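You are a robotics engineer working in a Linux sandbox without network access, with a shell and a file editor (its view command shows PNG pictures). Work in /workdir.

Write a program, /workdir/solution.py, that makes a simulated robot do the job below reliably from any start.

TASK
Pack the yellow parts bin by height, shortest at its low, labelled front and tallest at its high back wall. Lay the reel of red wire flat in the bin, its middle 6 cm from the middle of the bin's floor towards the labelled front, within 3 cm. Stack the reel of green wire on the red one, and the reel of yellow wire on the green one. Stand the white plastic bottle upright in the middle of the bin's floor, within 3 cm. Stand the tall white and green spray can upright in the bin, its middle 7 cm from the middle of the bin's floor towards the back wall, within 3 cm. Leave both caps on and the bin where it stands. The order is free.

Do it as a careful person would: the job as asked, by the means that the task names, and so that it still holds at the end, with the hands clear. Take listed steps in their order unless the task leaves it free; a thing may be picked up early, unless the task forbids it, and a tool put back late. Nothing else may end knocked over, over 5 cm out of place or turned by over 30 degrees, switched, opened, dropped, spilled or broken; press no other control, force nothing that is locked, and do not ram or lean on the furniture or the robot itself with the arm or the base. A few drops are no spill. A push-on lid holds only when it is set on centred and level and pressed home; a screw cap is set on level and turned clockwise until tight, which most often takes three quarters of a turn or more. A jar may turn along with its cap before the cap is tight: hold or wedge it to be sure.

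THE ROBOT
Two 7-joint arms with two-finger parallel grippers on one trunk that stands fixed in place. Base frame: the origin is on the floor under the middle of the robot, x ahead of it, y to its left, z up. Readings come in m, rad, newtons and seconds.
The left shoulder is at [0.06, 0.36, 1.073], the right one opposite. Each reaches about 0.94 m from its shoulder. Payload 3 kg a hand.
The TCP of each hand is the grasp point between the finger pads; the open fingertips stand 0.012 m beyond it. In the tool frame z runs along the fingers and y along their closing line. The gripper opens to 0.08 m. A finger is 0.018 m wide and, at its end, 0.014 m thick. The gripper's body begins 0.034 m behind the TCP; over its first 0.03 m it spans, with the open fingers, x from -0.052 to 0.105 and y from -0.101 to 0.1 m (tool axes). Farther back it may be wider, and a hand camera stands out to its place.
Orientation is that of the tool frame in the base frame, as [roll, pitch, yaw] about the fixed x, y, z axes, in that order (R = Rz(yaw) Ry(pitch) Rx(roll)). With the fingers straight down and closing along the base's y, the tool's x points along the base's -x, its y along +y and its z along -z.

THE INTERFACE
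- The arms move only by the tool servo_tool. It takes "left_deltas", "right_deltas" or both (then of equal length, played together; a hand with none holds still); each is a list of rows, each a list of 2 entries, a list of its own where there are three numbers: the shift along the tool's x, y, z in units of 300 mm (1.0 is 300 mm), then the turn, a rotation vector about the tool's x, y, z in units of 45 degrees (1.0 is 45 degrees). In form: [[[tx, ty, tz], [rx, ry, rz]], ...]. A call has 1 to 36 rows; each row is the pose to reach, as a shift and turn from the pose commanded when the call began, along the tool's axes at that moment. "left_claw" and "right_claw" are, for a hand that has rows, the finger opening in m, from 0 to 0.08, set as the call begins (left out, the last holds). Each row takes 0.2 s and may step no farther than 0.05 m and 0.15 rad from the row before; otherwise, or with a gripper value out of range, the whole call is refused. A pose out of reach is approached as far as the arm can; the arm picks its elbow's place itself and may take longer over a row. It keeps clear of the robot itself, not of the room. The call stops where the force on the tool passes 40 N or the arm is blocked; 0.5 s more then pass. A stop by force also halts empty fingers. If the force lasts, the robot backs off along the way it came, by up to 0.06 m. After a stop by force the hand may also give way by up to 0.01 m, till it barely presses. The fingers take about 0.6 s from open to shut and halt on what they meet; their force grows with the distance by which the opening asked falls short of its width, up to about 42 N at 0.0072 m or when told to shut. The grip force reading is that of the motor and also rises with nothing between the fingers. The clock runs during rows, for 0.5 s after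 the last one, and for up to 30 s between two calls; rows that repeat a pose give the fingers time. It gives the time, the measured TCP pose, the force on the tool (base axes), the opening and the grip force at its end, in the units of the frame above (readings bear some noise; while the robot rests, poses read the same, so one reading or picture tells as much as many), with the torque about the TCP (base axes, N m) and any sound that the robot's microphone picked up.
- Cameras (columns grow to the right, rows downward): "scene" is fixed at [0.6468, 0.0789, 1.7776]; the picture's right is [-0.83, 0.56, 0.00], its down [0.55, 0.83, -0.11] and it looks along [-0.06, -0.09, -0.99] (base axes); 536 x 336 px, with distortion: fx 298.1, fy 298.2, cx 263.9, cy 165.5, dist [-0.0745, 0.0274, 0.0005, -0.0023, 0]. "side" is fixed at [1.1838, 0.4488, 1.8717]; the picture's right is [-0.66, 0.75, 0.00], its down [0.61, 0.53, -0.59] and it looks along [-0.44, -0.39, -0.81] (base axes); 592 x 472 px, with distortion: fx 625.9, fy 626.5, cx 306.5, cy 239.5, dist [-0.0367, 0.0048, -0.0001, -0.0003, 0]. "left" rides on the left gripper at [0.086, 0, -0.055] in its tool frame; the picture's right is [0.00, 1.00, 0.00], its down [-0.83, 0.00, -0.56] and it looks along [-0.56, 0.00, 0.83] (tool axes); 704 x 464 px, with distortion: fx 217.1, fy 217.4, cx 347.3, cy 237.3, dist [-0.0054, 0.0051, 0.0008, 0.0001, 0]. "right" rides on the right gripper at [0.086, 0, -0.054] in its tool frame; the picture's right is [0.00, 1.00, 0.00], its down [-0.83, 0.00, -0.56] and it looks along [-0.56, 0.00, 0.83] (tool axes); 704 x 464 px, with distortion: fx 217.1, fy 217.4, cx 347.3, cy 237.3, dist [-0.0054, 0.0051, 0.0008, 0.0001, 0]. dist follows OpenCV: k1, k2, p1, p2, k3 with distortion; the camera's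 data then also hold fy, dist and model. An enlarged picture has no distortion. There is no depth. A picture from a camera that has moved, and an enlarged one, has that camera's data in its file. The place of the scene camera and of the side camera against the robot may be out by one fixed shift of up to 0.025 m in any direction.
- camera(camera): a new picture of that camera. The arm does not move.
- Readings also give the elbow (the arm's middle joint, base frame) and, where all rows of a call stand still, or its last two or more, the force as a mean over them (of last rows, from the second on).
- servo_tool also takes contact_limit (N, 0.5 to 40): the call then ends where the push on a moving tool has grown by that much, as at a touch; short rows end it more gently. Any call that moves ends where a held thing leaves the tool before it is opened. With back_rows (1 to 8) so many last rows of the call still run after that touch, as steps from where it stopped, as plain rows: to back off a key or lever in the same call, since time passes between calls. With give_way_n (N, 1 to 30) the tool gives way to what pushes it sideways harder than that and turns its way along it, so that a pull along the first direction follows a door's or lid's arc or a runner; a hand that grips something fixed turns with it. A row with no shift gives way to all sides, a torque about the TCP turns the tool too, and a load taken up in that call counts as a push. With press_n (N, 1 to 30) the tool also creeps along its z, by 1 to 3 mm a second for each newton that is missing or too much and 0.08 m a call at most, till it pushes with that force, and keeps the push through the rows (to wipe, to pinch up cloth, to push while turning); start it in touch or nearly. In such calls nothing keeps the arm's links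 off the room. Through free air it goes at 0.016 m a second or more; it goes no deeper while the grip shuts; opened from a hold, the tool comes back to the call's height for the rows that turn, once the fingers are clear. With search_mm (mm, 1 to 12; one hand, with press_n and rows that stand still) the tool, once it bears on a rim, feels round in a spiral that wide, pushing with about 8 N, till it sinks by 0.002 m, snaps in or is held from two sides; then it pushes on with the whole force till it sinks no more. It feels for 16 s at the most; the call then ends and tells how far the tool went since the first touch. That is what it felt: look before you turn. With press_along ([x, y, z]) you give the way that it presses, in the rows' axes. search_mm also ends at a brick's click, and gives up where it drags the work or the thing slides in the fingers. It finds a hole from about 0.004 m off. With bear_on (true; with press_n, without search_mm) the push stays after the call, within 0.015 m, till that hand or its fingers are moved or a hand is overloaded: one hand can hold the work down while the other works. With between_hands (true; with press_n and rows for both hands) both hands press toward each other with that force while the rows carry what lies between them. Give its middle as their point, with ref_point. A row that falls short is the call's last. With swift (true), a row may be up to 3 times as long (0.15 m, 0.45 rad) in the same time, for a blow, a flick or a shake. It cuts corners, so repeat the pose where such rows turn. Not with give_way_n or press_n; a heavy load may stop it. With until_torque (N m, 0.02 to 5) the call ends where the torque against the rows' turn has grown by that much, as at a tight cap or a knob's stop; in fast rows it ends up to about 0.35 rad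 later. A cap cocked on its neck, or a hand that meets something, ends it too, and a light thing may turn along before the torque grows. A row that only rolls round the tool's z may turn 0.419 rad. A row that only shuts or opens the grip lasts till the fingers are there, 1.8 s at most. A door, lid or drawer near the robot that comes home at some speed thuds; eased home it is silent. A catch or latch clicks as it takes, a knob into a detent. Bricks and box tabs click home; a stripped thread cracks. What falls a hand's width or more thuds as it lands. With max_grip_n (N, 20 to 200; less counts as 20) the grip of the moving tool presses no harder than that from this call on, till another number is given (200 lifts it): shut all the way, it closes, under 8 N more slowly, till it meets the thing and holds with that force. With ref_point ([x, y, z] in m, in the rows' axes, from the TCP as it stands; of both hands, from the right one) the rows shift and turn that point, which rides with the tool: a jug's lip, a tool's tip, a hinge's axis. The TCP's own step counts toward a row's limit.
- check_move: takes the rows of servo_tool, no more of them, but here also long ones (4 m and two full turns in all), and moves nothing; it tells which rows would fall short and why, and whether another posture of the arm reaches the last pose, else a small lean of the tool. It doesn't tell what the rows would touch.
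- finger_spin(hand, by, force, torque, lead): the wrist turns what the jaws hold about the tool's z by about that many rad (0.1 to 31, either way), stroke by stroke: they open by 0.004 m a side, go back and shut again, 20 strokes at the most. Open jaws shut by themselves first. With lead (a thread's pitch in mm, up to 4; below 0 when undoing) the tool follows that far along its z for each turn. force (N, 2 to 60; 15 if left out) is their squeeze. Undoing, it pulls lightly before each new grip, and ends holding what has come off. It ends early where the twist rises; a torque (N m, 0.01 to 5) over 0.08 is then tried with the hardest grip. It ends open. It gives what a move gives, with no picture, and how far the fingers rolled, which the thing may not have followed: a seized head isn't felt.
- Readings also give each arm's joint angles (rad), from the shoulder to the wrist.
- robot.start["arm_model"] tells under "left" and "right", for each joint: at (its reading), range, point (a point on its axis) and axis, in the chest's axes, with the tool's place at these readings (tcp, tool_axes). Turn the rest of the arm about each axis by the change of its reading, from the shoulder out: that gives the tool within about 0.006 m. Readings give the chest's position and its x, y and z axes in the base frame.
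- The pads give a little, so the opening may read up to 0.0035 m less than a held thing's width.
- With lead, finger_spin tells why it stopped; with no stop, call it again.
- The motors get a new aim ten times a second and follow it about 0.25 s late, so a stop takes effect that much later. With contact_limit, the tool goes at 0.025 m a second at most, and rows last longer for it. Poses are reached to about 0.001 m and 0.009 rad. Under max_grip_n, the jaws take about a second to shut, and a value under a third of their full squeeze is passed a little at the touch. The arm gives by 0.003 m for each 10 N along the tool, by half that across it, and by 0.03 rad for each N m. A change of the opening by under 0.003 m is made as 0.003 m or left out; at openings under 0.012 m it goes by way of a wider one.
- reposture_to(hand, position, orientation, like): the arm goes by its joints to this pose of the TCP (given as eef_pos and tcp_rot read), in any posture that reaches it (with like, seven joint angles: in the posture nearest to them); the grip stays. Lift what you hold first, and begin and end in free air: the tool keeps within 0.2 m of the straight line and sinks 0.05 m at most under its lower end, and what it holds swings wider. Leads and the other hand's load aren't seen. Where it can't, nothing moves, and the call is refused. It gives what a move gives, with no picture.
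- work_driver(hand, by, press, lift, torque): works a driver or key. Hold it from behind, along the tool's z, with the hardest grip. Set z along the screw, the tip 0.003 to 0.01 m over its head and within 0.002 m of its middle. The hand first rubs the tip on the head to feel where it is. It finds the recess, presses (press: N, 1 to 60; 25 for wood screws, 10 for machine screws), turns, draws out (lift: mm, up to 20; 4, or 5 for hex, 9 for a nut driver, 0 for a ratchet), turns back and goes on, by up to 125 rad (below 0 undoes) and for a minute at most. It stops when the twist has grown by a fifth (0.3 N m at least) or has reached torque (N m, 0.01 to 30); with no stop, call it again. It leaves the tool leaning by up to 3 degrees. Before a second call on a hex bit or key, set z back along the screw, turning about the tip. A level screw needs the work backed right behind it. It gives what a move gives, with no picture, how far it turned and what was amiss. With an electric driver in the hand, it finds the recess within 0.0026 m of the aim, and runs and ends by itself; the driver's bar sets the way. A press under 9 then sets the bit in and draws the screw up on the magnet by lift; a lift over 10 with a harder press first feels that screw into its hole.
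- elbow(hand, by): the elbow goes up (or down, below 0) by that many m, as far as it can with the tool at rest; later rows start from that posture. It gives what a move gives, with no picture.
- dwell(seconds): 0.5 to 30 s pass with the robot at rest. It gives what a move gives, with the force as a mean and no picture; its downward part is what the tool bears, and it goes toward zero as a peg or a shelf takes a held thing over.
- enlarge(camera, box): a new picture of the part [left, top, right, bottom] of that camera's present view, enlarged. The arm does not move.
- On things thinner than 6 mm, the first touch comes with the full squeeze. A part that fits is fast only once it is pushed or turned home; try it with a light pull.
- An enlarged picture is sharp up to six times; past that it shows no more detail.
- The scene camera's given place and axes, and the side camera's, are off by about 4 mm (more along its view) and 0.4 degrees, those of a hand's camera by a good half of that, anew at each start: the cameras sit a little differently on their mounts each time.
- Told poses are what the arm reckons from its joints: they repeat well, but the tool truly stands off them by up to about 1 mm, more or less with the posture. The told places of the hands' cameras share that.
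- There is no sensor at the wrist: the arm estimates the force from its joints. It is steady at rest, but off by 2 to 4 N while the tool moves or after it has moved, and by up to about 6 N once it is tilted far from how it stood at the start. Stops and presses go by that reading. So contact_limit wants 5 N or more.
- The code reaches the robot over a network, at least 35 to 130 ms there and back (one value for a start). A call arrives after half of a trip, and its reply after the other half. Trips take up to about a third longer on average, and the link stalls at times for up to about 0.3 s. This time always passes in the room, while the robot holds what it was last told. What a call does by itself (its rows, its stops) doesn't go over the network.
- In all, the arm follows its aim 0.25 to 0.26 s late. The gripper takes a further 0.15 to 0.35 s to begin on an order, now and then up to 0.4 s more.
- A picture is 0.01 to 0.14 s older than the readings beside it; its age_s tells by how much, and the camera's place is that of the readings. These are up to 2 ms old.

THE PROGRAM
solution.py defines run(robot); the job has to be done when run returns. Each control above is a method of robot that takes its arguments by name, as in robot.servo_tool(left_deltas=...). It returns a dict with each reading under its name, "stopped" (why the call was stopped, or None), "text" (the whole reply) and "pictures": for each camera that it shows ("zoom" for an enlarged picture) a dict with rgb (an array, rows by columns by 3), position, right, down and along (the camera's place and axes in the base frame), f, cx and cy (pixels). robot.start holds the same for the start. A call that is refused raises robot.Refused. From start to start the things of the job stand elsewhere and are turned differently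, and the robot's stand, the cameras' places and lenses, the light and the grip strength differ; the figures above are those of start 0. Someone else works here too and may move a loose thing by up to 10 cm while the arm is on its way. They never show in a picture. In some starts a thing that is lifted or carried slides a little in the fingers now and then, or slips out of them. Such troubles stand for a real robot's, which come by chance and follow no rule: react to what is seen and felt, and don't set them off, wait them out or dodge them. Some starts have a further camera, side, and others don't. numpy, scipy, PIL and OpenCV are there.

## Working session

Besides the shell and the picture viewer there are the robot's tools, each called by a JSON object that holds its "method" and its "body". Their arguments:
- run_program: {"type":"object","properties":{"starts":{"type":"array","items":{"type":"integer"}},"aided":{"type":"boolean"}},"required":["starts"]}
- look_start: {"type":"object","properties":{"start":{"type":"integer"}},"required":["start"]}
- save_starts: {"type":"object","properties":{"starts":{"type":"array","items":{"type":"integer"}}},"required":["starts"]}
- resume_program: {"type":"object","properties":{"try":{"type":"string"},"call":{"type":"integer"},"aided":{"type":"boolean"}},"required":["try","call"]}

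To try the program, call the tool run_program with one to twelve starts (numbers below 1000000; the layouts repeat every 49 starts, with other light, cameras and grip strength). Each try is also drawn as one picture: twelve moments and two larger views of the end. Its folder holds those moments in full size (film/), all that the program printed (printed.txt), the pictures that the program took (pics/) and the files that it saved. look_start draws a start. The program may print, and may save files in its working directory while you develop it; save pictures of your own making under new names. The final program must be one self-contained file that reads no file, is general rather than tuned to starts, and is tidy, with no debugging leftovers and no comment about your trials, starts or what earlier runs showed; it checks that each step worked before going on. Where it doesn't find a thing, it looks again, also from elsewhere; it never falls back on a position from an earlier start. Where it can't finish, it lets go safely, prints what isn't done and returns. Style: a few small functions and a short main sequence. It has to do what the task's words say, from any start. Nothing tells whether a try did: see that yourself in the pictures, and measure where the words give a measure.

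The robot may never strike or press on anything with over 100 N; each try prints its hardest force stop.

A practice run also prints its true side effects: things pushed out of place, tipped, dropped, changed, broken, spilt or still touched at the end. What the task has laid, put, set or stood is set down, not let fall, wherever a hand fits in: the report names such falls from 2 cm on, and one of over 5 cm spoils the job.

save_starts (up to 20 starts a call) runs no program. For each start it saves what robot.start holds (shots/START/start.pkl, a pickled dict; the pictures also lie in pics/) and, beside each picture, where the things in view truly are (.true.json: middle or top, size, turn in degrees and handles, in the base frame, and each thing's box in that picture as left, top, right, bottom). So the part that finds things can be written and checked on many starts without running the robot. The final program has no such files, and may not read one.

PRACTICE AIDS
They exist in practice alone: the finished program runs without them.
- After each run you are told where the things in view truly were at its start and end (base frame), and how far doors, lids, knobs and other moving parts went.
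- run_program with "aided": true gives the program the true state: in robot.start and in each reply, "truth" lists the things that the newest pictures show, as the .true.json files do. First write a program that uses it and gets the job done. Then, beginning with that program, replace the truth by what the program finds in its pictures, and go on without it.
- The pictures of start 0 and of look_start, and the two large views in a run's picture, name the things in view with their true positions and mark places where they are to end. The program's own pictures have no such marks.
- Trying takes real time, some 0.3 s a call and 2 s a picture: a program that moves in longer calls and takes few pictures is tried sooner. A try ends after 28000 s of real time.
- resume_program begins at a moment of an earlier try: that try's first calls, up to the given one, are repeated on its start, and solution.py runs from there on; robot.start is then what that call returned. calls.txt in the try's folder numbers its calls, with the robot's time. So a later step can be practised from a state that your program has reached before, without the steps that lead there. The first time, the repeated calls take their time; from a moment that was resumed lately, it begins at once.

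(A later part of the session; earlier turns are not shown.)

```bash
cd /workdir && ls && wc -l v2/* && cat v2/a_shapes.py
```

```text
base.py
dev
g1.py
g2.py
handgeo.py
kin.py
lib_dev.py
montage.py
opt1.py
p1.py
pics
r1.py
runs
shots
solution.py
src
start0
t10.py
t11.py
t2.py
t3.py
t4.py
t5.py
t6.py
t7.py
t8.py
t9.py
t_plan.py
v2
vdev.py
  199 v2/a_shapes.py
  110 v2/b_vision.py
  131 v2/c_arm.py
  137 v2/d_world.py
   78 v2/e_plan.py
  129 v2/f_job.py
  784 total
"""Pack the parts bin by height: three stacked reels at its front, the bottle in its middle, the can at its back.

A thing's pose is (x, y, z, tip about x, tip about y, spin), taken at its middle.
A tool pose is (x, y, z, yaw, pitch); at yaw 0 and pitch 0 the fingers point down and the camera is on the robot's side.
"""
import cv2
import numpy as np
from scipy.ndimage import map_coordinates
from scipy.spatial import ConvexHull
from scipy.spatial.transform import Rotation

BENCH = 0.76
FLOOR = BENCH + 0.004
REELS = ("red reel", "green reel", "yellow reel")
ORDER = (*REELS, "bottle", "can")
# Where each thing is gripped, along its axis from its middle, and how wide it is there.
GRIP = {**dict.fromkeys(REELS, (0.013, 0.053)), "bottle": (0.0515, 0.03), "can": (0.0755, 0.052)}
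TRAVEL = BENCH + 0.26


# ---------------------------------------------------------------- shapes

def wrap(angle, period=2 * np.pi):
    return (angle + period / 2) % period - period / 2


def unit(vectors):
    return vectors / (np.linalg.norm(vectors, axis=-1, keepdims=True) + 1e-9)


def turn(yaw, pitch=0.0):
    return Rotation.from_euler("ZY", np.stack(np.broadcast_arrays(yaw, pitch), -1)).as_matrix()


def tool_axes(poses):
    return turn(poses[..., 3], np.pi + poses[..., 4])


def thing_axes(poses):
    return Rotation.from_rotvec(poses[..., 3:] * (1, 1, 0)).as_matrix() @ turn(poses[..., 5])


def box(x0, x1, y0, y1, z0, z1):
    return np.array([(x, y, z) for x in (x0, x1) for y in (y0, y1) for z in (z0, z1)])


def ring(radius, z, half=(0, 0), sides=24):
    """A level circle, or with half a rectangle that has corners of this radius."""
    angles = (np.arange(sides) + 0.5) * 2 * np.pi / sides
    round_ = np.stack([np.cos(angles), np.sin(angles)], 1)
    return np.hstack([radius * round_ + np.sign(round_) * half, np.full((sides, 1), z)])


def drum(radius, z0, z1, half=(0, 0), sides=24):
    return np.vstack([ring(radius, z, half, sides) for z in (z0, z1)])


def slab(half_width, *profile):
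    return np.array([(x, y, z) for x, z in profile for y in (-half_width, half_width)])


def skin(corners, spacing):
    """Points spread over a convex body's surface."""
    points = [corners]
    for a, b, c in corners[ConvexHull(corners).simplices]:
        n = int(np.linalg.norm([a - b, b - c, c - a], axis=1).max() / spacing * 1.5) + 2
        i, j = np.mgrid[0:1:n * 1j, 0:1:n * 1j].reshape(2, -1, 1)
        points.append((a + i * (b - a) + j * (c - a))[(i + j <= 1.001)[:, 0]])
    points = np.vstack(points)
    return points[np.unique(np.round(points / spacing), axis=0, return_index=True)[1]]


def edges(corners, spacing):
    """Samples along a convex body's edges: place, step along the edge and the normals of the two faces."""
    hull, samples = ConvexHull(corners), []
    for face, (simplex, neighbours) in enumerate(zip(hull.simplices, hull.neighbors)):
        for opposite, other in enumerate(neighbours):
            normals = hull.equations[[face, other], :3]
            if face < other and normals[0] @ normals[1] < 0.9999:
                a, b = corners[np.delete(simplex, opposite)]
                n = int(np.linalg.norm(b - a) / spacing) + 1
                samples += [(a + (b - a) * (i + 0.5) / n, (b - a) / n, *normals) for i in range(n)]
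    return np.array(samples)


class Shape:
    """A thing's convex parts, the tone in which it stands out, and marks: (tone, points, normals) of telling colour."""

    def __init__(self, parts, tone, marks=(), spacing=0.012):
        self.parts, self.tone, self.marks = parts, tone, marks
        self.corners = np.vstack(parts)
        self.height = np.ptp(self.corners[:, 2])
        self.skin = np.vstack([skin(part, 0.008) for part in parts])
        self.edges = np.vstack([edges(part, spacing) for part in parts]).transpose(1, 0, 2)


def band(tone, radius, heights, rise=0.0):
    points = np.vstack([ring(radius, z, sides=10) for z in heights])
    return tone, points, unit(points * (1, 1, 0) + (0, 0, rise * radius))


def bin_wall(u0, u1, v0, v1, top):
    corners = box(u0, u1, v0, v1, 0, top)
    corners[:, :2] -= np.sign(corners[:, :2]) * 0.004 * (1 - corners[:, 2:] / 0.125)
    return corners - (0, 0, 0.0625)


def bottle_body(bottom):
    return np.vstack([drum(0.0105, bottom, 0.02, (0.01, 0.023), 16), ring(0.011, 0.031)])


SHAPES = {name: Shape([drum(0.027, -0.012, 0.012)], "dark", [band(name.split()[0], 0.023, (-0.004, 0.004))]) for name in REELS}
SHAPES["can"] = Shape([drum(0.0262, -0.0915, 0.0915), drum(0.0262, 0.09, 0.0915)], "white",
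                      [band("green", 0.026, (-0.075, -0.065)), band("bright", 0.018, (0.09,), 0.7)])
SHAPES["bottle"] = Shape([bottle_body(-0.0585), bottle_body(0.017), drum(0.0155, 0.0405, 0.0595), drum(0.0155, 0.058, 0.0595)],
                         "white", [band("bright", 0.009, (0.058,), 0.7), band("bright", 0.018, (0.02,), 0.7)])
SHAPES["bin"] = Shape([bin_wall(-0.1175, 0.1175, 0.072, 0.075, 0.125), bin_wall(-0.1175, 0.1175, -0.075, -0.072, 0.125),
                       bin_wall(0.1145, 0.1175, -0.075, 0.075, 0.125), bin_wall(-0.1175, -0.1145, -0.075, 0.075, 0.067)],
                      "yellow", [("yellow", box(0.111, 0.112, -0.03, 0.03, 0.035, 0.045), (-1, 0, 0))], 0.02)
BIN_WALLS = [box(*sides, 0, top) - (0, 0, 0.0625) for *sides, top in (
    (-0.1175, 0.1175, 0.07, 0.075, 0.125), (-0.1175, 0.1175, -0.075, -0.07, 0.125), (0.1085, 0.1175, -0.075, 0.075, 0.125),
    (-0.1175, -0.1115, -0.075, 0.075, 0.065), (-0.118, -0.114, 0.061, 0.075, 0.125), (-0.118, -0.114, -0.075, -0.061, 0.125))]
TIP = np.vstack([box(-0.009, 0.009, 0.04, 0.0493, -0.005, -0.005)[::2], box(-0.0068, 0.0068, 0.04, 0.05, 0.0107, 0.0107)[::2]])
SHAPES["fingertips"] = Shape([TIP, TIP * (1, -1, 1)], "dark", spacing=0.002)
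FINGER = np.vstack([box(-0.009, 0.009, 0, 0.014, 0.012, -0.006), box(-0.012, 0.014, 0.008, 0.032, -0.03, -0.036)])
PALM = np.vstack([box(-0.017, 0.017, -0.097, 0.097, -0.034, -0.04), box(-0.021, 0.021, -0.103, 0.103, -0.046, -0.11),
                  drum(0.032, -0.092, -0.107, sides=12)])
HAND = np.vstack([skin(part, 0.006) for part in (
    PALM, box(-0.052, -0.028, -0.017, 0.017, -0.045, -0.083),
    np.vstack([drum(0.044, -0.109, -0.17, sides=16), box(-0.033, 0.033, -0.088, 0.088, -0.113, -0.14)]),
    slab(0.02, (0.097, -0.049), (0.112, -0.071), (0.091, -0.086), (0.076, -0.064)),
    slab(0.008, (0.028, -0.089), (0.033, -0.101), (0.08, -0.067), (0.085, -0.079)))])
FINGER_SKIN = skin(FINGER, 0.004)


def both_fingers(points, gap):
    return [(points + (0, gap / 2, 0)) * (1, side, 1) for side in (1, -1)]


def hand_points(gap):
    return np.vstack([HAND, *both_fingers(FINGER_SKIN, gap)])


def carried(points, tool):
    return points @ tool_axes(tool).T + tool[:3]


def raised(pose, by):
    return pose + by * (np.arange(len(pose)) == 2)


def placed(points, pose):
    return points @ thing_axes(pose).T + pose[:3]


def tilt(pose):
    return np.hypot(pose[3], pose[4])


def heading(pose):
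    """The way that a tipped thing's top points."""
    return np.arctan2(-pose[3], pose[4])


def prisms(name, pose):
    """A thing as upright prisms: x, y, yaw, half length, half width, corner radius, top."""
    yaw = heading(pose) if tilt(pose) else pose[5]
    found = []
    for part in BIN_WALLS if name == "bin" else SHAPES[name].parts:
        corners = placed(part, pose) @ turn(yaw)
        low, high = corners.min(0), corners.max(0)
        a, b, _ = (high - low) / 2
        radius = min(a, b) if abs(a - b) < 0.002 and not tilt(pose) else min(a, b, 0.005)
        found.append((*(turn(yaw) @ (low + high) / 2)[:2], yaw, a, b, radius, high[2]))
    return found


def gaps(points, blocks):
    """How far each point is beside each prism, and how far above it."""
    x, y, yaw, a, b, radius, top = np.reshape(blocks, (-1, 7)).T[..., None]
    dx, dy = points[:, 0] - x, points[:, 1] - y
    u = np.maximum(np.abs(dx * np.cos(yaw) + dy * np.sin(yaw)) - a + radius, 0)
    v = np.maximum(np.abs(dy * np.cos(yaw) - dx * np.sin(yaw)) - b + radius, 0)
    return np.sqrt(u * u + v * v) - radius, points[:, 2] - top


def distance(points, blocks):
    beside, above = np.maximum(gaps(points, blocks), 0)
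    return np.sqrt((beside * beside + above * above).min(initial=1))


def overlap(one, other):
    """Whether two (name, pose) claim the same space."""
    for (name, pose), (rival, there) in ((one, other), (other, one)):
        core = placed(np.outer(np.linspace(-0.5, 0.5, 5), (0, 0, SHAPES[name].height - 0.024)), pose)
        local = (core - there[:3]) @ thing_axes(there)
        if ((np.hypot(local[:, 0], local[:, 1]) < 0.035) & (np.abs(local[:, 2]) < SHAPES[rival].height / 2 + 0.004)).any():
            return True
    return False
```

```bash
cd /workdir && cat v2/b_vision.py v2/c_arm.py
```

```text
# ---------------------------------------------------------------- vision

class View:
    """A hand camera's picture as maps of tones, blank where the hand or its load hides the room."""

    def __init__(self, picture, hidden):
        self.place = np.array(picture["position"])
        self.lens = np.array([[picture["f"], 0, picture["cx"]], [0, picture.get("fy", picture["f"]), picture["cy"]], [0, 0, 1]])
        self.matrix = self.lens @ np.array([picture[axis] for axis in ("right", "down", "along")])
        rgb = cv2.undistort(picture["rgb"], self.lens, np.array(picture.get("dist", np.zeros(5)), float))
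        rgb = cv2.GaussianBlur(rgb.astype(np.float32), (0, 0), 0.7) + 15
        hand = np.median(rgb[-30:-5, 250:450], (0, 1))
        red, green, blue = (rgb * (hand.mean() / hand / np.percentile(rgb[::4, ::4, 0], 75)).astype(np.float32)).transpose(2, 0, 1)
        blank = np.zeros(red.shape, np.uint8)
        for corners in hidden:
            cv2.fillConvexPoly(blank, cv2.convexHull(self.pixels(corners).astype(np.int32)), 1)
        blank = np.where(cv2.dilate(blank, np.ones((9, 9))), np.nan, 0).astype(np.float32)
        tones = {"dark": -1.5 * (red + green), "white": 7 * blue / red + 0.7 * blue,
                 "bright": np.minimum(8 * blue / red - 6.4, 3 * blue - 1.8), "yellow": 2.3 - 3 * blue / np.minimum(red, green),
                 "red": 3.2 - 4 * green / red, "green": 4.8 - 5 * red / green}
        self.tones = {name: tone + blank for name, tone in tones.items()}

    def pixels(self, points):
        rays = (points - self.place) @ self.matrix.T
        return rays[..., :2] / np.maximum(rays[..., 2:], 0.01)

    def sample(self, tone, points):
        return map_coordinates(self.tones[tone], self.pixels(points).T[::-1], order=1, cval=np.nan)


def outline(shape, poses, view, width):
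    """For each pose: the share of a shape's outline that shows contrast, and the share that is in view."""
    axes, n = thing_axes(poses), len(poses)
    eyes = np.einsum("nij,ni->nj", axes, view.place - poses[:, :3])
    points, steps, first, second = shape.edges
    facing = [eyes @ normals.T > (points * normals).sum(1) for normals in (first, second)]
    i, k = np.nonzero(facing[0] != facing[1])
    across = np.cross(steps[k], unit(points[k] - eyes[i])) * np.where(facing[0][i, k], 1, -1)[:, None]
    across *= np.sign((across * (first + second)[k]).sum(1, keepdims=True))
    weight = np.linalg.norm(across, axis=1)
    weight /= np.bincount(i, weight, n)[i]
    spots = np.einsum("nij,nj->ni", axes[i], points[k]) + poses[i, :3]
    reach = np.linalg.norm(spots - view.place, axis=1, keepdims=True) * width / view.lens[0, 0]
    out = np.einsum("nij,nj->ni", axes[i], unit(across)) * reach
    contrast = view.sample(shape.tone, spots - out) - view.sample(shape.tone, spots + out)
    seen = np.isfinite(contrast)
    return np.bincount(i, weight * np.tanh(np.nan_to_num(contrast).clip(-0.2)), n), np.bincount(i, weight * seen, n)


def colouring(mark, poses, view):
    """For each pose, how much of a mark shows its tone where it faces the camera."""
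    tone, points, normals = mark
    axes = thing_axes(poses)
    eyes = np.einsum("nij,ni->nj", axes, view.place - poses[:, :3])
    i, k = np.nonzero((unit(eyes[:, None] - points) * normals).sum(2) > 0.35)
    shade = view.sample(tone, np.einsum("nij,nj->ni", axes[i], points[k]) + poses[i, :3])
    return np.bincount(i, np.nan_to_num(shade).clip(0, 1), len(poses)) / (np.bincount(i, None, len(poses)) + 0.5)


def rate(name, poses, views, width=1.5, colour=0.0):
    """How well the pictures bear out these poses of a thing."""
    shape = SHAPES[name]
    contrast, seen = np.sum([outline(shape, poses, view, width) for view in views], 0)
    rating = contrast / (0.8 * seen + 0.2 * len(views))
    for mark in shape.marks if colour else ():
        shares = np.sort([colouring(mark, poses, view) for view in views], 0)
        rating += colour * shares[-2:].mean(0) / len(shape.marks)
    return rating


def refine(name, pose, spread, views, rounds=10, count=120):
    """The best pose near this one; spread tells how far each of its numbers may be off."""
    random = np.random.default_rng(0)
    poses = pose + spread * random.standard_normal((count, 6))
    for width in np.geomspace(4, 1.5, rounds):
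        best = poses[np.argsort(-rate(name, poses, views, width))[:count // 8]]
        offsets, pose = best - 0.7 * best.mean(0) - 0.3 * pose, best.mean(0)
        poses = pose + 1.2 * random.standard_normal((count, len(best))) @ offsets / np.sqrt(len(best))
    return pose


def freedom(name, size, tipped):
    """The spread of a search: shifts of this size, and such turns as show on the thing."""
    spin = {"bin": 8, "bottle": 40}.get(name, 0)
    return size * np.array([1, 1, tipped, 20 * tipped, 20 * tipped, spin])


def resting(name, tips, step):
    """Poses all over the bench in which a thing, tipped by one of these angles, may have come to rest."""
    spins = {"bin": np.arange(0, 6.2, np.pi / 12), "bottle": np.arange(0, 3, np.pi / (2 if tips[0] else 4))}.get(name, [0])
    ways = np.arange(0, 6.2, np.pi / 8) if tips[0] else [0]
    turns = [(0, 0, 0, -tip * np.sin(way), tip * np.cos(way), way + spin) for tip in tips for way in ways for spin in spins]
    lifts = [BENCH - placed(SHAPES[name].corners, np.array(pose))[:, 2].min() for pose in turns]
    grid = np.mgrid[0.48:1:step, -0.7:0.65:step].reshape(2, -1).T
    return np.array([(x, y, z, *pose[3:]) for pose, z in zip(turns, lifts) for x, y in grid])


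def candidates(name, poses, views, is_free, count=10):
    """The most promising of these poses, refined."""
    wide = 10 if name == "bin" else 5
    promise = np.concatenate([rate(name, part, views, wide, 0.3) for part in np.array_split(poses, len(poses) // 500 + 1)])
    found = []
    while len(found) < count and promise.max() > 0:
        start = poses[promise.argmax()]
        promise[(np.abs(poses - start) < (0.02, 0.02, 0.01, 0.5, 0.5, 1)).all(1)] = 0
        if is_free(start):
            found.append(refine(name, start, freedom(name, 0.008, tilt(start) > 0), views))
    return found


# ---------------------------------------------------------------- arms

class Arm:
    """One arm: its camera, its kinematics and its moves."""

    def __init__(self, robot, hand, readings):
        self.robot, self.hand, self.readings = robot, hand, readings
        model = robot.start["arm_model"][hand]
        chest, origin = np.array(robot.start["chest axes"]).T, np.array(robot.start["chest position"])
        self.rest, self.limits = np.array(model["at"]), np.array(model["range"])
        self.points, self.axes = model["point"] @ chest.T + origin, model["axis"] @ chest.T
        self.tcp, self.tool = chest @ model["tcp"] + origin, chest @ np.transpose(model["tool_axes"])
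        self.shoulder, self.side = self.points[0], np.sign(self.points[0, 1])
        self.camera_shift = self.calibrate(robot.start["pictures"][hand])

    def read(self, what):
        return np.array(self.readings[f"{self.hand}_{what}"])

    def frame(self):
        return self.read("eef_pos"), Rotation.from_euler("xyz", self.read("tcp_rot")).as_matrix()

    def pose(self):
        place, axes = self.frame()
        yaw = np.arctan2(-axes[0, 1], axes[1, 1])
        return np.array([*place, yaw, np.arctan2(axes[2, 0], -axes[2, 2])])

    def calibrate(self, picture):
        """How far the camera sits off its told place, from where it sees the open fingertips."""
        place, axes = self.frame()
        own = {axis: picture[axis] @ axes for axis in ("right", "down", "along")}
        view = View({**picture, **own, "position": (picture["position"] - place) @ axes}, [])
        return -refine("fingertips", np.zeros(6), np.array([0.003] * 3 + [0] * 3), [view], 14, 200)[:3]

    def look(self):
        picture = self.robot.camera(camera=self.hand)["pictures"][self.hand]
        place, axes = self.frame()
        hidden = [part @ axes.T + place for part in (PALM[:16], *both_fingers(FINGER, self.read("finger_gap")))]
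        return View({**picture, "position": picture["position"] + axes @ self.camera_shift}, hidden)

    def forward(self, joints):
        spin, shift, axes, points = np.tile(np.eye(3), (len(joints), 1, 1)), 0, [], []
        for axis, point, angle in zip(self.axes, self.points, (joints - self.rest).T):
            axes.append(spin @ axis)
            points.append(spin @ point + shift)
            spin = spin @ Rotation.from_rotvec(angle[:, None] * axis).as_matrix()
            shift = points[-1] - spin @ point
        return spin @ self.tcp + shift, spin @ self.tool, np.stack(axes, 1), np.stack(points, 1)

    def bearing(self, places):
        return np.arctan2(places[..., 1] - self.shoulder[1], places[..., 0] - self.shoulder[0])

    def solve(self, poses):
        """For tool poses: whether they are reached with room to spare, the joint angles and the joints' places."""
        low, high = self.limits[:, 0] + 0.08, self.limits[:, 1] - 0.08
        low[3] = 0.7
        swing, middle = self.bearing(poses) - self.bearing(self.tcp), self.limits[6].mean()
        twist = poses[:, 3] - np.arctan2(-self.tool[0, 1], self.tool[1, 1]) - swing
        joints = np.tile(self.rest, (len(poses), 1))
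        joints[:, 0] += np.sign(self.axes[0, 2]) * swing
        joints[:, 6] = middle + wrap(self.rest[6] + np.sign(self.axes[6, 2]) * twist - middle)
        for _ in range(20):
            place, tool, axes, points = self.forward(joints)
            twist = Rotation.from_matrix(tool_axes(poses) @ tool.transpose(0, 2, 1)).as_rotvec()
            error = np.hstack([poses[:, :3] - place, 0.3 * twist])
            jacobian = np.concatenate([np.cross(axes, place[:, None] - points), 0.3 * axes], 2)
            square = jacobian.transpose(0, 2, 1) @ jacobian + 4e-4 * np.eye(6)
            step = (jacobian @ np.linalg.solve(square, error[..., None]))[..., 0]
            joints = (joints + step / np.maximum(1, np.abs(step).max(1, keepdims=True) / 0.4)).clip(low, high)
        spare = (np.abs(joints[:, 2]) < 0.7) & (np.abs(joints[:, 6] - middle) < np.ptp(self.limits[6]) / 2 - 0.25)
        return spare & (np.linalg.norm(error, axis=1) < 0.001), joints, points

    def line(self, start, goal, roll=None):
        """Poses from start to goal, turning the way that the last joint (now at roll) allows and staying in reach."""
        goal = np.array(goal, float)
        first, last = self.solve(np.array([start, goal]))[1][:, 6]
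        spin = np.sign(self.axes[6, 2]) * (last - (first if roll is None else roll)) + self.bearing(goal) - self.bearing(start)
        goal[3] = start[3] + spin + wrap(goal[3] - start[3] - spin)
        count = int(max(np.linalg.norm(goal[:3] - start[:3]) / 0.01, np.hypot(*(goal - start)[3:]) / 0.05)) + 2
        poses = np.linspace(start, goal, count)
        wrists = poses[:, :3] - 0.207 * tool_axes(poses)[:, :, 2] - self.shoulder
        reach = np.linalg.norm(wrists, axis=1)
        excess = np.maximum(reach - np.maximum(0.77, np.linspace(reach[0], reach[-1], count)), 0)
        poses[:, :2] -= wrists[:, :2] * (excess / reach)[:, None]
        return poses

    def servo(self, rows, claw=None, **options):
        options[f"{self.hand}_deltas"] = np.reshape(rows, (-1, 2, 3)).tolist()
        if claw is not None:
            options[f"{self.hand}_claw"] = float(min(claw, 0.08))
        self.readings.update(self.robot.servo_tool(**options))
        return not self.readings["stopped"]

    def follow(self, poses, step=0.045, **options):
        """Pass through tool poses in even rows; False if the arm was stopped or fell short."""
        while len(poses):
            place, axes = self.frame()
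            turns = Rotation.from_matrix(axes.T @ tool_axes(poses)).as_rotvec()
            way = np.vstack([np.zeros(6), np.hstack([(poses[:, :3] - place) @ axes, turns])])
            strides = np.linalg.norm(np.diff(way, axis=0).reshape(-1, 2, 3), axis=2)
            rows = np.append(0, np.cumsum((strides / (step, 0.135)).max(1)))
            end = max(np.searchsorted(rows, 22) - 1, 1)
            marks = np.linspace(0, rows[end], int(rows[end]) + 2)[1:]
            way = np.transpose([np.interp(marks, rows, column) for column in way.T]) / np.repeat([0.3, np.pi / 4], 3)
            if not self.servo(way, **options) or np.linalg.norm(self.pose()[:3] - poses[end - 1, :3]) > 0.008:
                return False
            poses = poses[end:]
        return True

    def move(self, goal, **options):
        return self.follow(self.line(self.pose(), goal, self.read("joint angles")[6])[1:], **options)

    def rise(self, height):
        pose = self.pose()
        return pose[2] > height - 0.005 or self.move(raised(pose, height - pose[2]))

    def fly(self, goal, claw=0.08):
        """Take the empty hand to a high pose, over everything on the bench."""
        return self.rise(TRAVEL) and self.move(goal, claw=claw)

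    def park(self):
        goal = np.array([0.42, self.side * 0.45, 1.12, 0, 0])
        if np.linalg.norm(self.pose()[:3] - goal[:3]) > 0.01:
            self.fly(goal)

    def fingers(self, gap):
        self.servo(np.zeros((4, 6)), claw=gap)

    def holds(self, name):
        return abs(self.read("finger_gap") - GRIP[name][1]) < 0.005
```

```bash
cd /workdir && cat v2/d_world.py v2/e_plan.py
```

```text
# ---------------------------------------------------------------- where things are

class Bench:
    """The poses of the job's things, and the pictures that they were last all seen in."""

    def __init__(self):
        self.poses, self.views = {}, []

    def blocks(self, *without):
        return [block for name, pose in self.poses.items() if name not in without for block in prisms(name, pose)]

    def in_bin(self, along, across):
        return placed(np.array([along, across, 0]), self.poses["bin"])[:2]

    def bin_place(self, pose):
        """A place from the middle of the bin: towards its back wall, and across."""
        return ((pose[:3] - self.poses["bin"][:3]) @ thing_axes(self.poses["bin"]))[:2]

    def inside(self, pose):
        return "bin" in self.poses and (np.abs(self.bin_place(pose)) < (0.11, 0.07)).all()

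    def settled(self, name, pose):
        """A nearly upright pose made upright, on the bench, the bin's floor or other reels."""
        if tilt(pose) > 0.14:
            return pose
        ground = (FLOOR if name != "bin" and self.inside(pose) else BENCH) + SHAPES[name].height / 2
        layers = np.round((pose[2] - ground) / 0.024).clip(0, 2 * (name in REELS))
        return np.array([*pose[:2], ground + 0.024 * layers, 0, 0, pose[5]])

    def in_sight(self, name, view):
        pose = self.poses[name]
        ray = np.linspace(pose[:3] + (0, 0, 0.5 * SHAPES[name].height * np.cos(tilt(pose))), view.place, 150)[2:]
        hidden = name != "bin" and distance(ray, self.blocks(name)) == 0
        return not hidden and outline(SHAPES[name], pose[None], view, 1.5)[1][0] > 0.5

    def sighting(self, name, views, size=0.005):
        """A thing's pose as these views have it, if it is still about where it was."""
        old = self.poses[name]
        spread = freedom(name, size, tilt(old) > 0)
        spread[2] = size * (len(views) > 1 and name != "bin")
        pose = refine(name, old, spread, views)
        near = np.linalg.norm(pose[:2] - old[:2]) < 3 * size and abs(pose[2] - old[2]) < 0.011
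        return self.settled(name, pose) if near and rate(name, pose[None], views)[0] > STILL_THERE[name] else None

    def covered(self, name, pose):
        """Whether a reel that was here still bears another."""
        return any(np.linalg.norm(self.poses[other][:3] - raised(pose, 0.024)[:3]) < 0.02 for other in REELS
                   if name in REELS and other != name and other in self.poses)

    def is_free(self, name, pose):
        return not any(overlap((name, pose), thing) for thing in self.poses.items() if thing[0] != "bin")

    def search(self, names, tips, last):
        """Look all over the bench for things of one shape."""
        kind = names[0]
        poses = candidates(kind, resting(kind, tips, 0.03 if kind == "bin" else 0.02 if tips[0] else 0.015), self.views,
                           lambda pose: self.is_free(kind, pose))
        for name in set(REELS) & set(last) if kind in REELS else ():
            poses += [refine(kind, raised(last[name], by), freedom(kind, 0.006, True), self.views) for by in (0, 0.024)]
        poses = np.array([self.settled(kind, pose) for pose in poses])
        return [(rating, name, pose) for name in names for rating, pose in zip(rate(name, poses, self.views, colour=0.5), poses)]

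    def update(self, views, doubted=()):
        """Confirm each thing at its place, and search for those that are not there. Gives the ones not found."""
        last, self.views, kept = dict(self.poses), views, {}
        for name in set(last) - set(doubted):
            clear = [view for view in views if self.in_sight(name, view)]
            kept[name] = self.sighting(name, clear) if len(clear) > 1 else None
        self.poses = {name: pose for name, pose in kept.items() if pose is not None}
        for group in (("bin",), ("can",), ("bottle",), REELS):
            self.infer(last)
            names = [name for name in group if name not in self.poses]
            found = self.search(names, [0], last) if names else []
            if names and group != ("bin",) and (last or min(best_ratings(found).values()) < SURE[names[0]]):
                found += self.search(names, [np.pi / 2, 0.6], {})
            for rating, name, pose in sorted(found, key=lambda item: -item[0]):
                if name not in self.poses and rating > SURE[name] and (name == "bin" or self.is_free(name, pose)):
                    self.poses[name] = pose
                    self.infer(last)
        return [name for name in ("bin", *ORDER) if name not in self.poses]

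    def infer(self, last):
        for name in reversed(REELS):
            if name in last and name not in self.poses and self.covered(name, last[name]):
                self.poses[name] = last[name]

    def unchanged(self, view, target):
        """Check the things that one picture shows, and take the target's pose from it."""
        for name in self.poses:
            if self.in_sight(name, view):
                pose = self.sighting(name, [view])
                if pose is None:
                    return False
                if name == target:
                    self.poses[name] = pose
        return True

    def goals(self, name):
        """Where a thing may be put in the bin, best first, as places of its middle."""
        if name in REELS[1:]:
            lower = self.poses[ORDER[ORDER.index(name) - 1]]
            shifts = [(0, 0), (0.005, 0), (0, 0.005), (0, -0.005)]
            return [(*self.in_bin(*self.bin_place(lower) + shift), lower[2] + 0.024) for shift in shifts]
        places = {"red reel": [(-0.051, 0.014), (-0.051, -0.014)], "bottle": [(0.009, 0), (0.017, 0)],
                  "can": [(0.072, 0), (0.078, 0)]}[name]
        return [(*self.in_bin(*place), FLOOR + SHAPES[name].height / 2) for place in places]

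    def in_place(self, name):
        pose, index = self.poses[name], ORDER.index(name)
        if name in REELS[1:]:
            lower = self.poses[ORDER[index - 1]]
            near = np.linalg.norm(pose[:3] - raised(lower, 0.024)[:3]) < 0.012
        else:
            along = {"red reel": -0.06, "bottle": 0, "can": 0.07}[name]
            near = np.linalg.norm(self.bin_place(pose) - (along, 0)) < 0.025 and pose[2] < FLOOR + SHAPES[name].height / 2 + 0.01
        return near and not tilt(pose)

    def spare_spots(self, name):
        """Bare places on the bench with room round them, best first."""
        blocks, spots = self.blocks(), []
        for spot in np.mgrid[0.5:0.85:0.02, -0.55:0.55:0.02, BENCH:BENCH + 1].reshape(3, -1).T:
            patch = np.vstack([ring(radius, 0, sides=12) for radius in (0.02, 0.045, 0.07)]) + spot
            room = distance(spot[None], blocks)
            wood = [np.abs(view.sample("yellow", patch) - 0.1) < 0.55 for view in self.views]
            if room > 0.07 and (np.sum(wood, 0) >= 2).all():
                spots.append((0.25 * np.linalg.norm(spot[:2] - self.poses[name][:2]) - min(room, 0.13), *spot[:2]))
        return [(x, y, BENCH + SHAPES[name].height / 2) for _, x, y in sorted(spots)[:24:4]]


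def best_ratings(found):
    return {name: max(rating for rating, other, _ in found if other == name) for _, name, _ in found}


STILL_THERE = {**dict.fromkeys(REELS, 0.35), "bottle": 0.27, "can": 0.27, "bin": 0.17}
SURE = {**dict.fromkeys(REELS, 0.6), "bottle": 0.75, "can": 0.7, "bin": 0.6}


# ---------------------------------------------------------------- planning

def comfort(arm, poses, gap, blocks, least):
    """How good tool poses are, by the room round hand and forearm and the arm's ease; -inf for those that won't do."""
    hand, merit = hand_points(gap), np.full(len(poses), -np.inf)
    reached, joints, points = arm.solve(poses)
    for i in np.flatnonzero(reached):
        body = carried(hand, poses[i])
        forearm = np.vstack([np.linspace(2.07 * points[i, 6] - 1.07 * poses[i, :3], points[i, 5], 4),
                             np.linspace(points[i, 5], points[i, 3], 8)])
        room = min(distance(body, blocks), distance(forearm, blocks) - 0.058, 2 * (body[:, 2].min() - BENCH) + 0.005)
        if room > least:
            overhang = body[body[:, 2] < BENCH + 0.15, 0].max(initial=poses[i, 0]) - poses[i, 0]
            merit[i] = min(room, 0.025) - 0.02 * max(1.1 - joints[i, 3], 0) - 0.08 * overhang
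    return merit


def grasps(name, pose):
    """Tool poses that grip a thing, each with the pitch at which the thing then stands upright."""
    yaws, pitches = np.radians(np.meshgrid(np.arange(0, 360, 10), (-48, -33, -20, -10, 0, 10, 21, 33, 48))).reshape(2, -1)
    upright = np.round(pitches - tilt(pose) * np.cos(yaws), 2)
    keep = (tilt(pose) * np.abs(np.sin(yaws)) < 0.2) & (np.abs(upright) < 1.0)
    point = placed(np.array([0, 0, GRIP[name][0]]), pose)
    return np.array([(*point, yaw + heading(pose), pitch) for yaw, pitch in zip(yaws, pitches)])[keep], upright[keep]


def set_downs(bench, name, goals, pitch):
    """Tool poses that stand a thing at these places, and what each costs for its place's rank."""
    yaws = np.radians(np.arange(0, 360, 10)) + bench.poses["bin"][5]
    poses = []
    for rank, goal in enumerate(goals):
        # On the bin's floor the hand meets the walls before a reel is quite down.
        short = 0.018 * (name in REELS and bench.inside(np.array(goal)) and goal[2] < FLOOR + 0.02)
        poses += [(*goal[:2], goal[2] + GRIP[name][0] + short, yaw, pitch, 0.002 * rank) for yaw in yaws]
    return np.array(poses)[:, :5], np.array(poses)[:, 5]


def carry_path(arm, bench, name, pick, put, roll=None):
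    """The way from pick to over put, no higher than hand and load need to clear things."""
    load = (placed(SHAPES[name].skin, bench.poses[name]) - pick[:3]) @ tool_axes(pick)
    points, blocks = np.vstack([hand_points(GRIP[name][1]), load]), bench.blocks(name)
    poses = arm.line(raised(pick, 0.02), raised(put, 0.02), roll)
    for pose in poses:
        body = carried(points, pose)
        beside, above = gaps(body, blocks)
        pose[2] += max(0.015 - above[beside < 0.022].min(initial=1), BENCH + 0.015 - body[:, 2].min(), 0)
    travelled = np.append(0, np.cumsum(np.linalg.norm(np.diff(poses[:, [0, 1, 3, 4]], axis=0) * (1, 1, 0.1, 0.1), axis=1)))
    poses[:, 2] = (poses[:, 2] - 2 * np.abs(travelled - travelled[:, None])).max(1)
    return poses


def plan(arms, bench, name, goals, jitter):
    """The best (arm, pick, put) that brings a thing to one of these places, or None."""
    pose, blocks, width = bench.poses[name], bench.blocks(name), GRIP[name][1]
    goals = [goal for goal in goals if distance(SHAPES[name].skin * (0.8, 0.8, 1) + goal + (0, 0, 0.006), blocks) > 0]
    picks, upright = grasps(name, pose)
    options = []
    for arm in arms if goals else ():
        take = comfort(arm, picks, width + 0.016, blocks, 0.004) + jitter(len(picks))
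        for pitch in np.unique(upright[np.isfinite(take)]):
            puts, cost = set_downs(bench, name, goals, pitch)
            spin = wrap(puts[:, 3] - picks[:, 3:4])
            merit = take[:, None] + comfort(arm, puts, width + 0.009, blocks, 0.001) - cost - 0.002 * np.abs(spin)
            merit[upright != pitch] = -np.inf
            if name == "bottle" and bench.inside(np.array(goals[0])):
                skew = np.abs(wrap(pose[5] + spin - bench.poses["bin"][5], np.pi))
                merit -= np.where(skew < 0.3, 0.02 * skew, np.inf)
            across = max(-arm.side * pose[1], 0)
            for i, j in zip(*np.unravel_index(np.argsort(-merit, None)[:40:8], merit.shape)):
                options.append((merit[i, j] - 0.004 * abs(pitch) - 0.05 * across, arm, picks[i], puts[j]))
    for merit, arm, pick, put in sorted(options, key=lambda option: -option[0]):
        if np.isfinite(merit):
            ends = [raised(end, max(TRAVEL - end[2], 0.05)) for end in (pick, put)]
            if arm.solve(np.vstack([carry_path(arm, bench, name, pick, put)[::3], ends]))[0].all():
                return arm, pick, put
    return None
```

```bash
cd /workdir && cat v2/f_job.py; echo ------; cat vdev.py; echo ------; cat t_plan.py; echo -----; cat lib_dev.py
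```

```text
# ---------------------------------------------------------------- the job

class Job:
    def __init__(self, robot):
        readings = dict(robot.start)
        self.arms = [Arm(robot, hand, readings) for hand in ("right", "left")]
        self.bench, self.fallen, self.mishaps = Bench(), set(), 0
        self.random = np.random.default_rng(0)

    def jitter(self, count):
        """Noise on the merit of grasps, so that one which went wrong isn't chosen every time."""
        return 0.002 * self.mishaps * self.random.standard_normal(count)

    def survey(self, *doubted):
        """Look the bench over with both hands, again from elsewhere while something is missing."""
        last = dict(self.bench.poses)
        for x, shift, z in ((0.63, 0, 1.15), (0.7, 0.06, 1.08), (0.56, -0.06, 1.08), (0.63, 0, 1.15)):
            views = []
            for y in (0.4, 0.14):
                for arm in self.arms:
                    arm.fly([x, arm.side * y + shift, z, 0, 0])
                views += [arm.look() for arm in self.arms]
            missing = self.bench.update(views, doubted)
            if not missing:
                return
            self.bench.poses, doubted = {**last, **self.bench.poses}, missing
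        raise Stuck(f"I can't find the {' or the '.join(missing)}")

    def plan(self, name, goals):
        return plan(self.arms, self.bench, name, goals, self.jitter)

    def approach(self, arm, name, pick):
        """Bring the open fingers round a thing, looking on the way. Gives the pose reached, or None."""
        for other in self.arms:
            if other is not arm:
                other.park()
        planned = placed(np.array([0, 0, GRIP[name][0]]), self.bench.poses[name])
        if not arm.fly(raised(pick, max(TRAVEL - pick[2], 0.08)), GRIP[name][1] + 0.016):
            return None
        for height in (0.05, 0, None):
            if not self.bench.unchanged(arm.look(), name):
                return None
            pick = np.array([*placed(np.array([0, 0, GRIP[name][0]]), self.bench.poses[name]), *pick[3:]])
            if np.linalg.norm(pick[:3] - planned) > 0.009:
                return None
            if height is not None and not arm.move(raised(pick, height), step=0.01, contact_limit=9):
                return None
        return arm.pose()

    def set_down(self, arm, put):
        arm.move(raised(put, -0.006), step=0.003, contact_limit=6)
        arm.fingers(arm.read("finger_gap") + 0.009)

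    def transfer(self, name, arm, pick, put):
        """Take a thing from pick to put; False where something came between."""
        pose = self.bench.poses[name]
        pick = self.approach(arm, name, pick)
        if pick is None:
            return False
        arm.fingers(0)
        if not arm.holds(name):
            arm.fingers(GRIP[name][1] + 0.016)
            return False
        path = carry_path(arm, self.bench, name, pick, put, arm.read("joint angles")[6])
        if not (arm.follow(path, step=0.04) and arm.holds(name) and arm.move(raised(put, 0.02), step=0.03) and arm.holds(name)):
            if arm.holds(name):
                arm.rise(TRAVEL + 0.07)
                arm.move(raised(pick, arm.pose()[2] - pick[2]))
                arm.move(raised(pick, 0.02))
                self.set_down(arm, pick)
            else:
                self.fallen.add(name)
            return False
        self.set_down(arm, put)
        self.fallen.discard(name)
        middle = raised(put[:3], -GRIP[name][0] - 0.018 * (put[2] < FLOOR + 0.045 and name in REELS and self.bench.inside(put)))
        self.bench.poses[name] = self.bench.settled(name, np.array([*middle, 0, 0, pose[5] + put[3] - pick[3]]))
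        return arm.rise(max(TRAVEL, put[2] + 0.08)) and self.bench.unchanged(arm.look(), name)

    def next_transfer(self, name):
        """The move that packs this thing, or else one that makes way for it."""
        bench = self.bench
        direct = self.plan(name, bench.goals(name))
        if direct or bench.in_place(name):
            return direct and (name, *direct)
        later = [other for other in reversed(ORDER[ORDER.index(name) + 1:]) if bench.inside(bench.poses[other])]
        loose = [other for other in ORDER if other != name and not bench.inside(bench.poses[other])]
        loose.sort(key=lambda other: np.linalg.norm(bench.poses[other][:2] - bench.poses[name][:2]))
        for other in (*later, name, *loose[:2]):
            aside = self.plan(other, bench.spare_spots(other))
            if aside:
                return other, *aside
        raise Stuck(f"the hand can't get at the {name}")

    def undone(self):
        return [name for name in ORDER if set(SHAPES) - set(self.bench.poses) - {"fingertips"} or not self.bench.in_place(name)]

    def pack(self):
        for _ in range(30):
            todo = [name for name in ORDER if name in self.fallen or name in self.undone()]
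            if not todo:
                self.survey()
                if not self.undone():
                    return
                continue
            step = self.next_transfer(todo[0])
            if not step:
                self.fallen.discard(todo[0])
            elif not self.transfer(*step):
                self.mishaps += 1
                self.survey(*self.fallen & {step[0]})


class Stuck(Exception):
    pass


def run(robot):
    job = Job(robot)
    try:
        job.survey()
        job.pack()
    except (Stuck, robot.Refused) as reason:
        print(f"Stopped: {reason}")
    for arm in job.arms:
        arm.park()
    print(f"Not done: {', '.join(job.undone())}" if job.undone() else "The bin is packed.")
------
import importlib,sys,types,time
from lib_dev import *; from montage import montage
from scipy.spatial.transform import Rotation
def load(*parts):
    m=types.ModuleType('S'); exec(compile(''.join(open(f'v2/{p}.py').read() for p in parts),'S','exec'),m.__dict__); return m
S=load('a_shapes','b_vision')
def hidden(e,held=None):
    h=e['cam']; r=e['readings']; p=np.array(r[h+'_eef_pos']); R=Rotation.from_euler('xyz',r[h+'_tcp_rot']).as_matrix()
    f=np.vstack([S.FINGER,S.box(-.012,.014,.004,.034,-.03,-.036)])+(0,r[h+'_finger_gap']/2,0)
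    return [x@R.T+p for x in (f,f*(1,-1,1),S.box(-.02,.021,-.103,.103,-.034,-.08))]
def view(e): 
    v=S.View(e['pic'],hidden(e)); v.rgb=e['pic']['rgb']; return v
def tpose(e,n):
    w=e['world'][n]; return np.array([w[0],w[1],w[2]+(0.0625 if n=='bin' else 0),0,0,w[3]])
def draw(v,items,scale=3,boxed=None):
    im=cv2.resize(v.rgb[:,:,::-1],None,fx=scale,fy=scale,interpolation=cv2.INTER_CUBIC)
    im[cv2.resize(np.isnan(v.tones['dark']).astype(np.uint8),None,fx=scale,fy=scale)>0]//=2
    allp=[]
    for n,p,c in items:
        for part in S.SHAPES[n].parts:
            px=(v.pixels(S.placed(part,p))+.5)*scale-.5; allp.append(px)
            cv2.polylines(im,[cv2.convexHull((px*16).clip(-1e6,1e6).astype(np.int32))],True,c,1,cv2.LINE_AA,4)
    if boxed:
        a=np.vstack(allp); c=((a.min(0)+a.max(0))/2).clip(0,im.shape[1::-1]); r=int(min(np.ptp(a,axis=0).max()*.6+10,700))
        im=cv2.resize(cv2.getRectSubPix(im,(2*r,2*r),tuple(map(float,c))),(boxed,boxed),interpolation=cv2.INTER_AREA)
    return im
THINGS=[*S.ORDER,'bin']
def frame(e):
    h=e['cam']; r=e['readings']; return np.array(r[h+'_eef_pos']),Rotation.from_euler('xyz',r[h+'_tcp_rot']).as_matrix()
def clog(run):
    L=log(run)
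    for h in('right','left'):
        es=[e for e in L[:4] if e['cam']==h]; e=es[0]; p,R=frame(e)
        pic=dict(e['pic']); pic['position']=(pic['position']-p)@R
        for a in('right','down','along'): pic[a]=np.array(pic[a])@R
        pic['rgb']=np.max([x['pic']['rgb'] for x in es],0)
        d=-S.refine('fingertips',np.zeros(6),np.array([.003]*3+[0]*3),[S.View(pic,[])],14,200)[:3]
        for e in L:
            if e['cam']==h: e['pic']['position']=e['pic']['position']+frame(e)[1]@d
    return L
------
from vdev import *
S=load('a_shapes','b_vision','c_arm','d_world','e_plan','f_job')
TRUE = {"red reel": "red wire reel", "green reel": "green wire reel", "yellow reel": "yellow wire reel","bottle": "alcohol bottle", "can": "activator can", "bin": "parts bin"}
class R: pass
def job(s):
    r=R(); r.start=start(s); j=S.Job(r); T=truth(s)
    for n,t in TRUE.items():
        c=T[t]['centre']; j.bench.poses[n]=np.array([c[0],c[1],S.BENCH+S.SHAPES[n].height/2,0,0,np.radians(T[t]['yaw']+90)])
    return j
if __name__=='__main__':
  for s in eval(sys.argv[1]):
    j=job(s); o=f'{s:2d}'; t=time.time(); b=j.bench
    for n in S.ORDER:
        p=j.plan(n,b.goals(n)); g=b.goals(n)[0]
        if p:
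            arm,pick,put=p; path=S.carry_path(arm,b,n,pick,put)
            o+=f' | {arm.hand[0]} p{np.degrees(pick[4]):3.0f} t{np.degrees(path[-1,3]-path[0,3]):4.0f} {S.distance(S.carried(S.hand_points(S.GRIP[n][1]+.016),pick),b.blocks(n))*1000:3.0f} {S.distance(S.carried(S.hand_points(S.GRIP[n][1]+.009),put),b.blocks(n))*1000:2.0f}'
            g=(*put[:2],g[2])
        else: o+=' | NONE               '
        b.poses[n]=np.array([*g,0,0,b.poses['bin'][5]])
    print(o,round(time.time()-t),flush=True)
-----
import json,glob,pickle,numpy as np
def truth(s):
    T={}
    for f in sorted(glob.glob(f'shots/{s}/pics/*.true.json')):
        for t in json.load(open(f))['things']:
            n=t['name']
            if n=='parts bin' and 'top' in t: n='floor'
            T.setdefault(n,t)
    return T
def start(s): return pickle.load(open(f'shots/{s}/start.pkl','rb'))
import cv2
def log(run):
    L=pickle.load(open(f'runs/{run}/log.pkl','rb'))
    for e in L:
        if e.get('pic') is not None and e['pic']['rgb'].ndim<3: e['pic']['rgb']=cv2.imdecode(e['pic']['rgb'],1)
    return L
```

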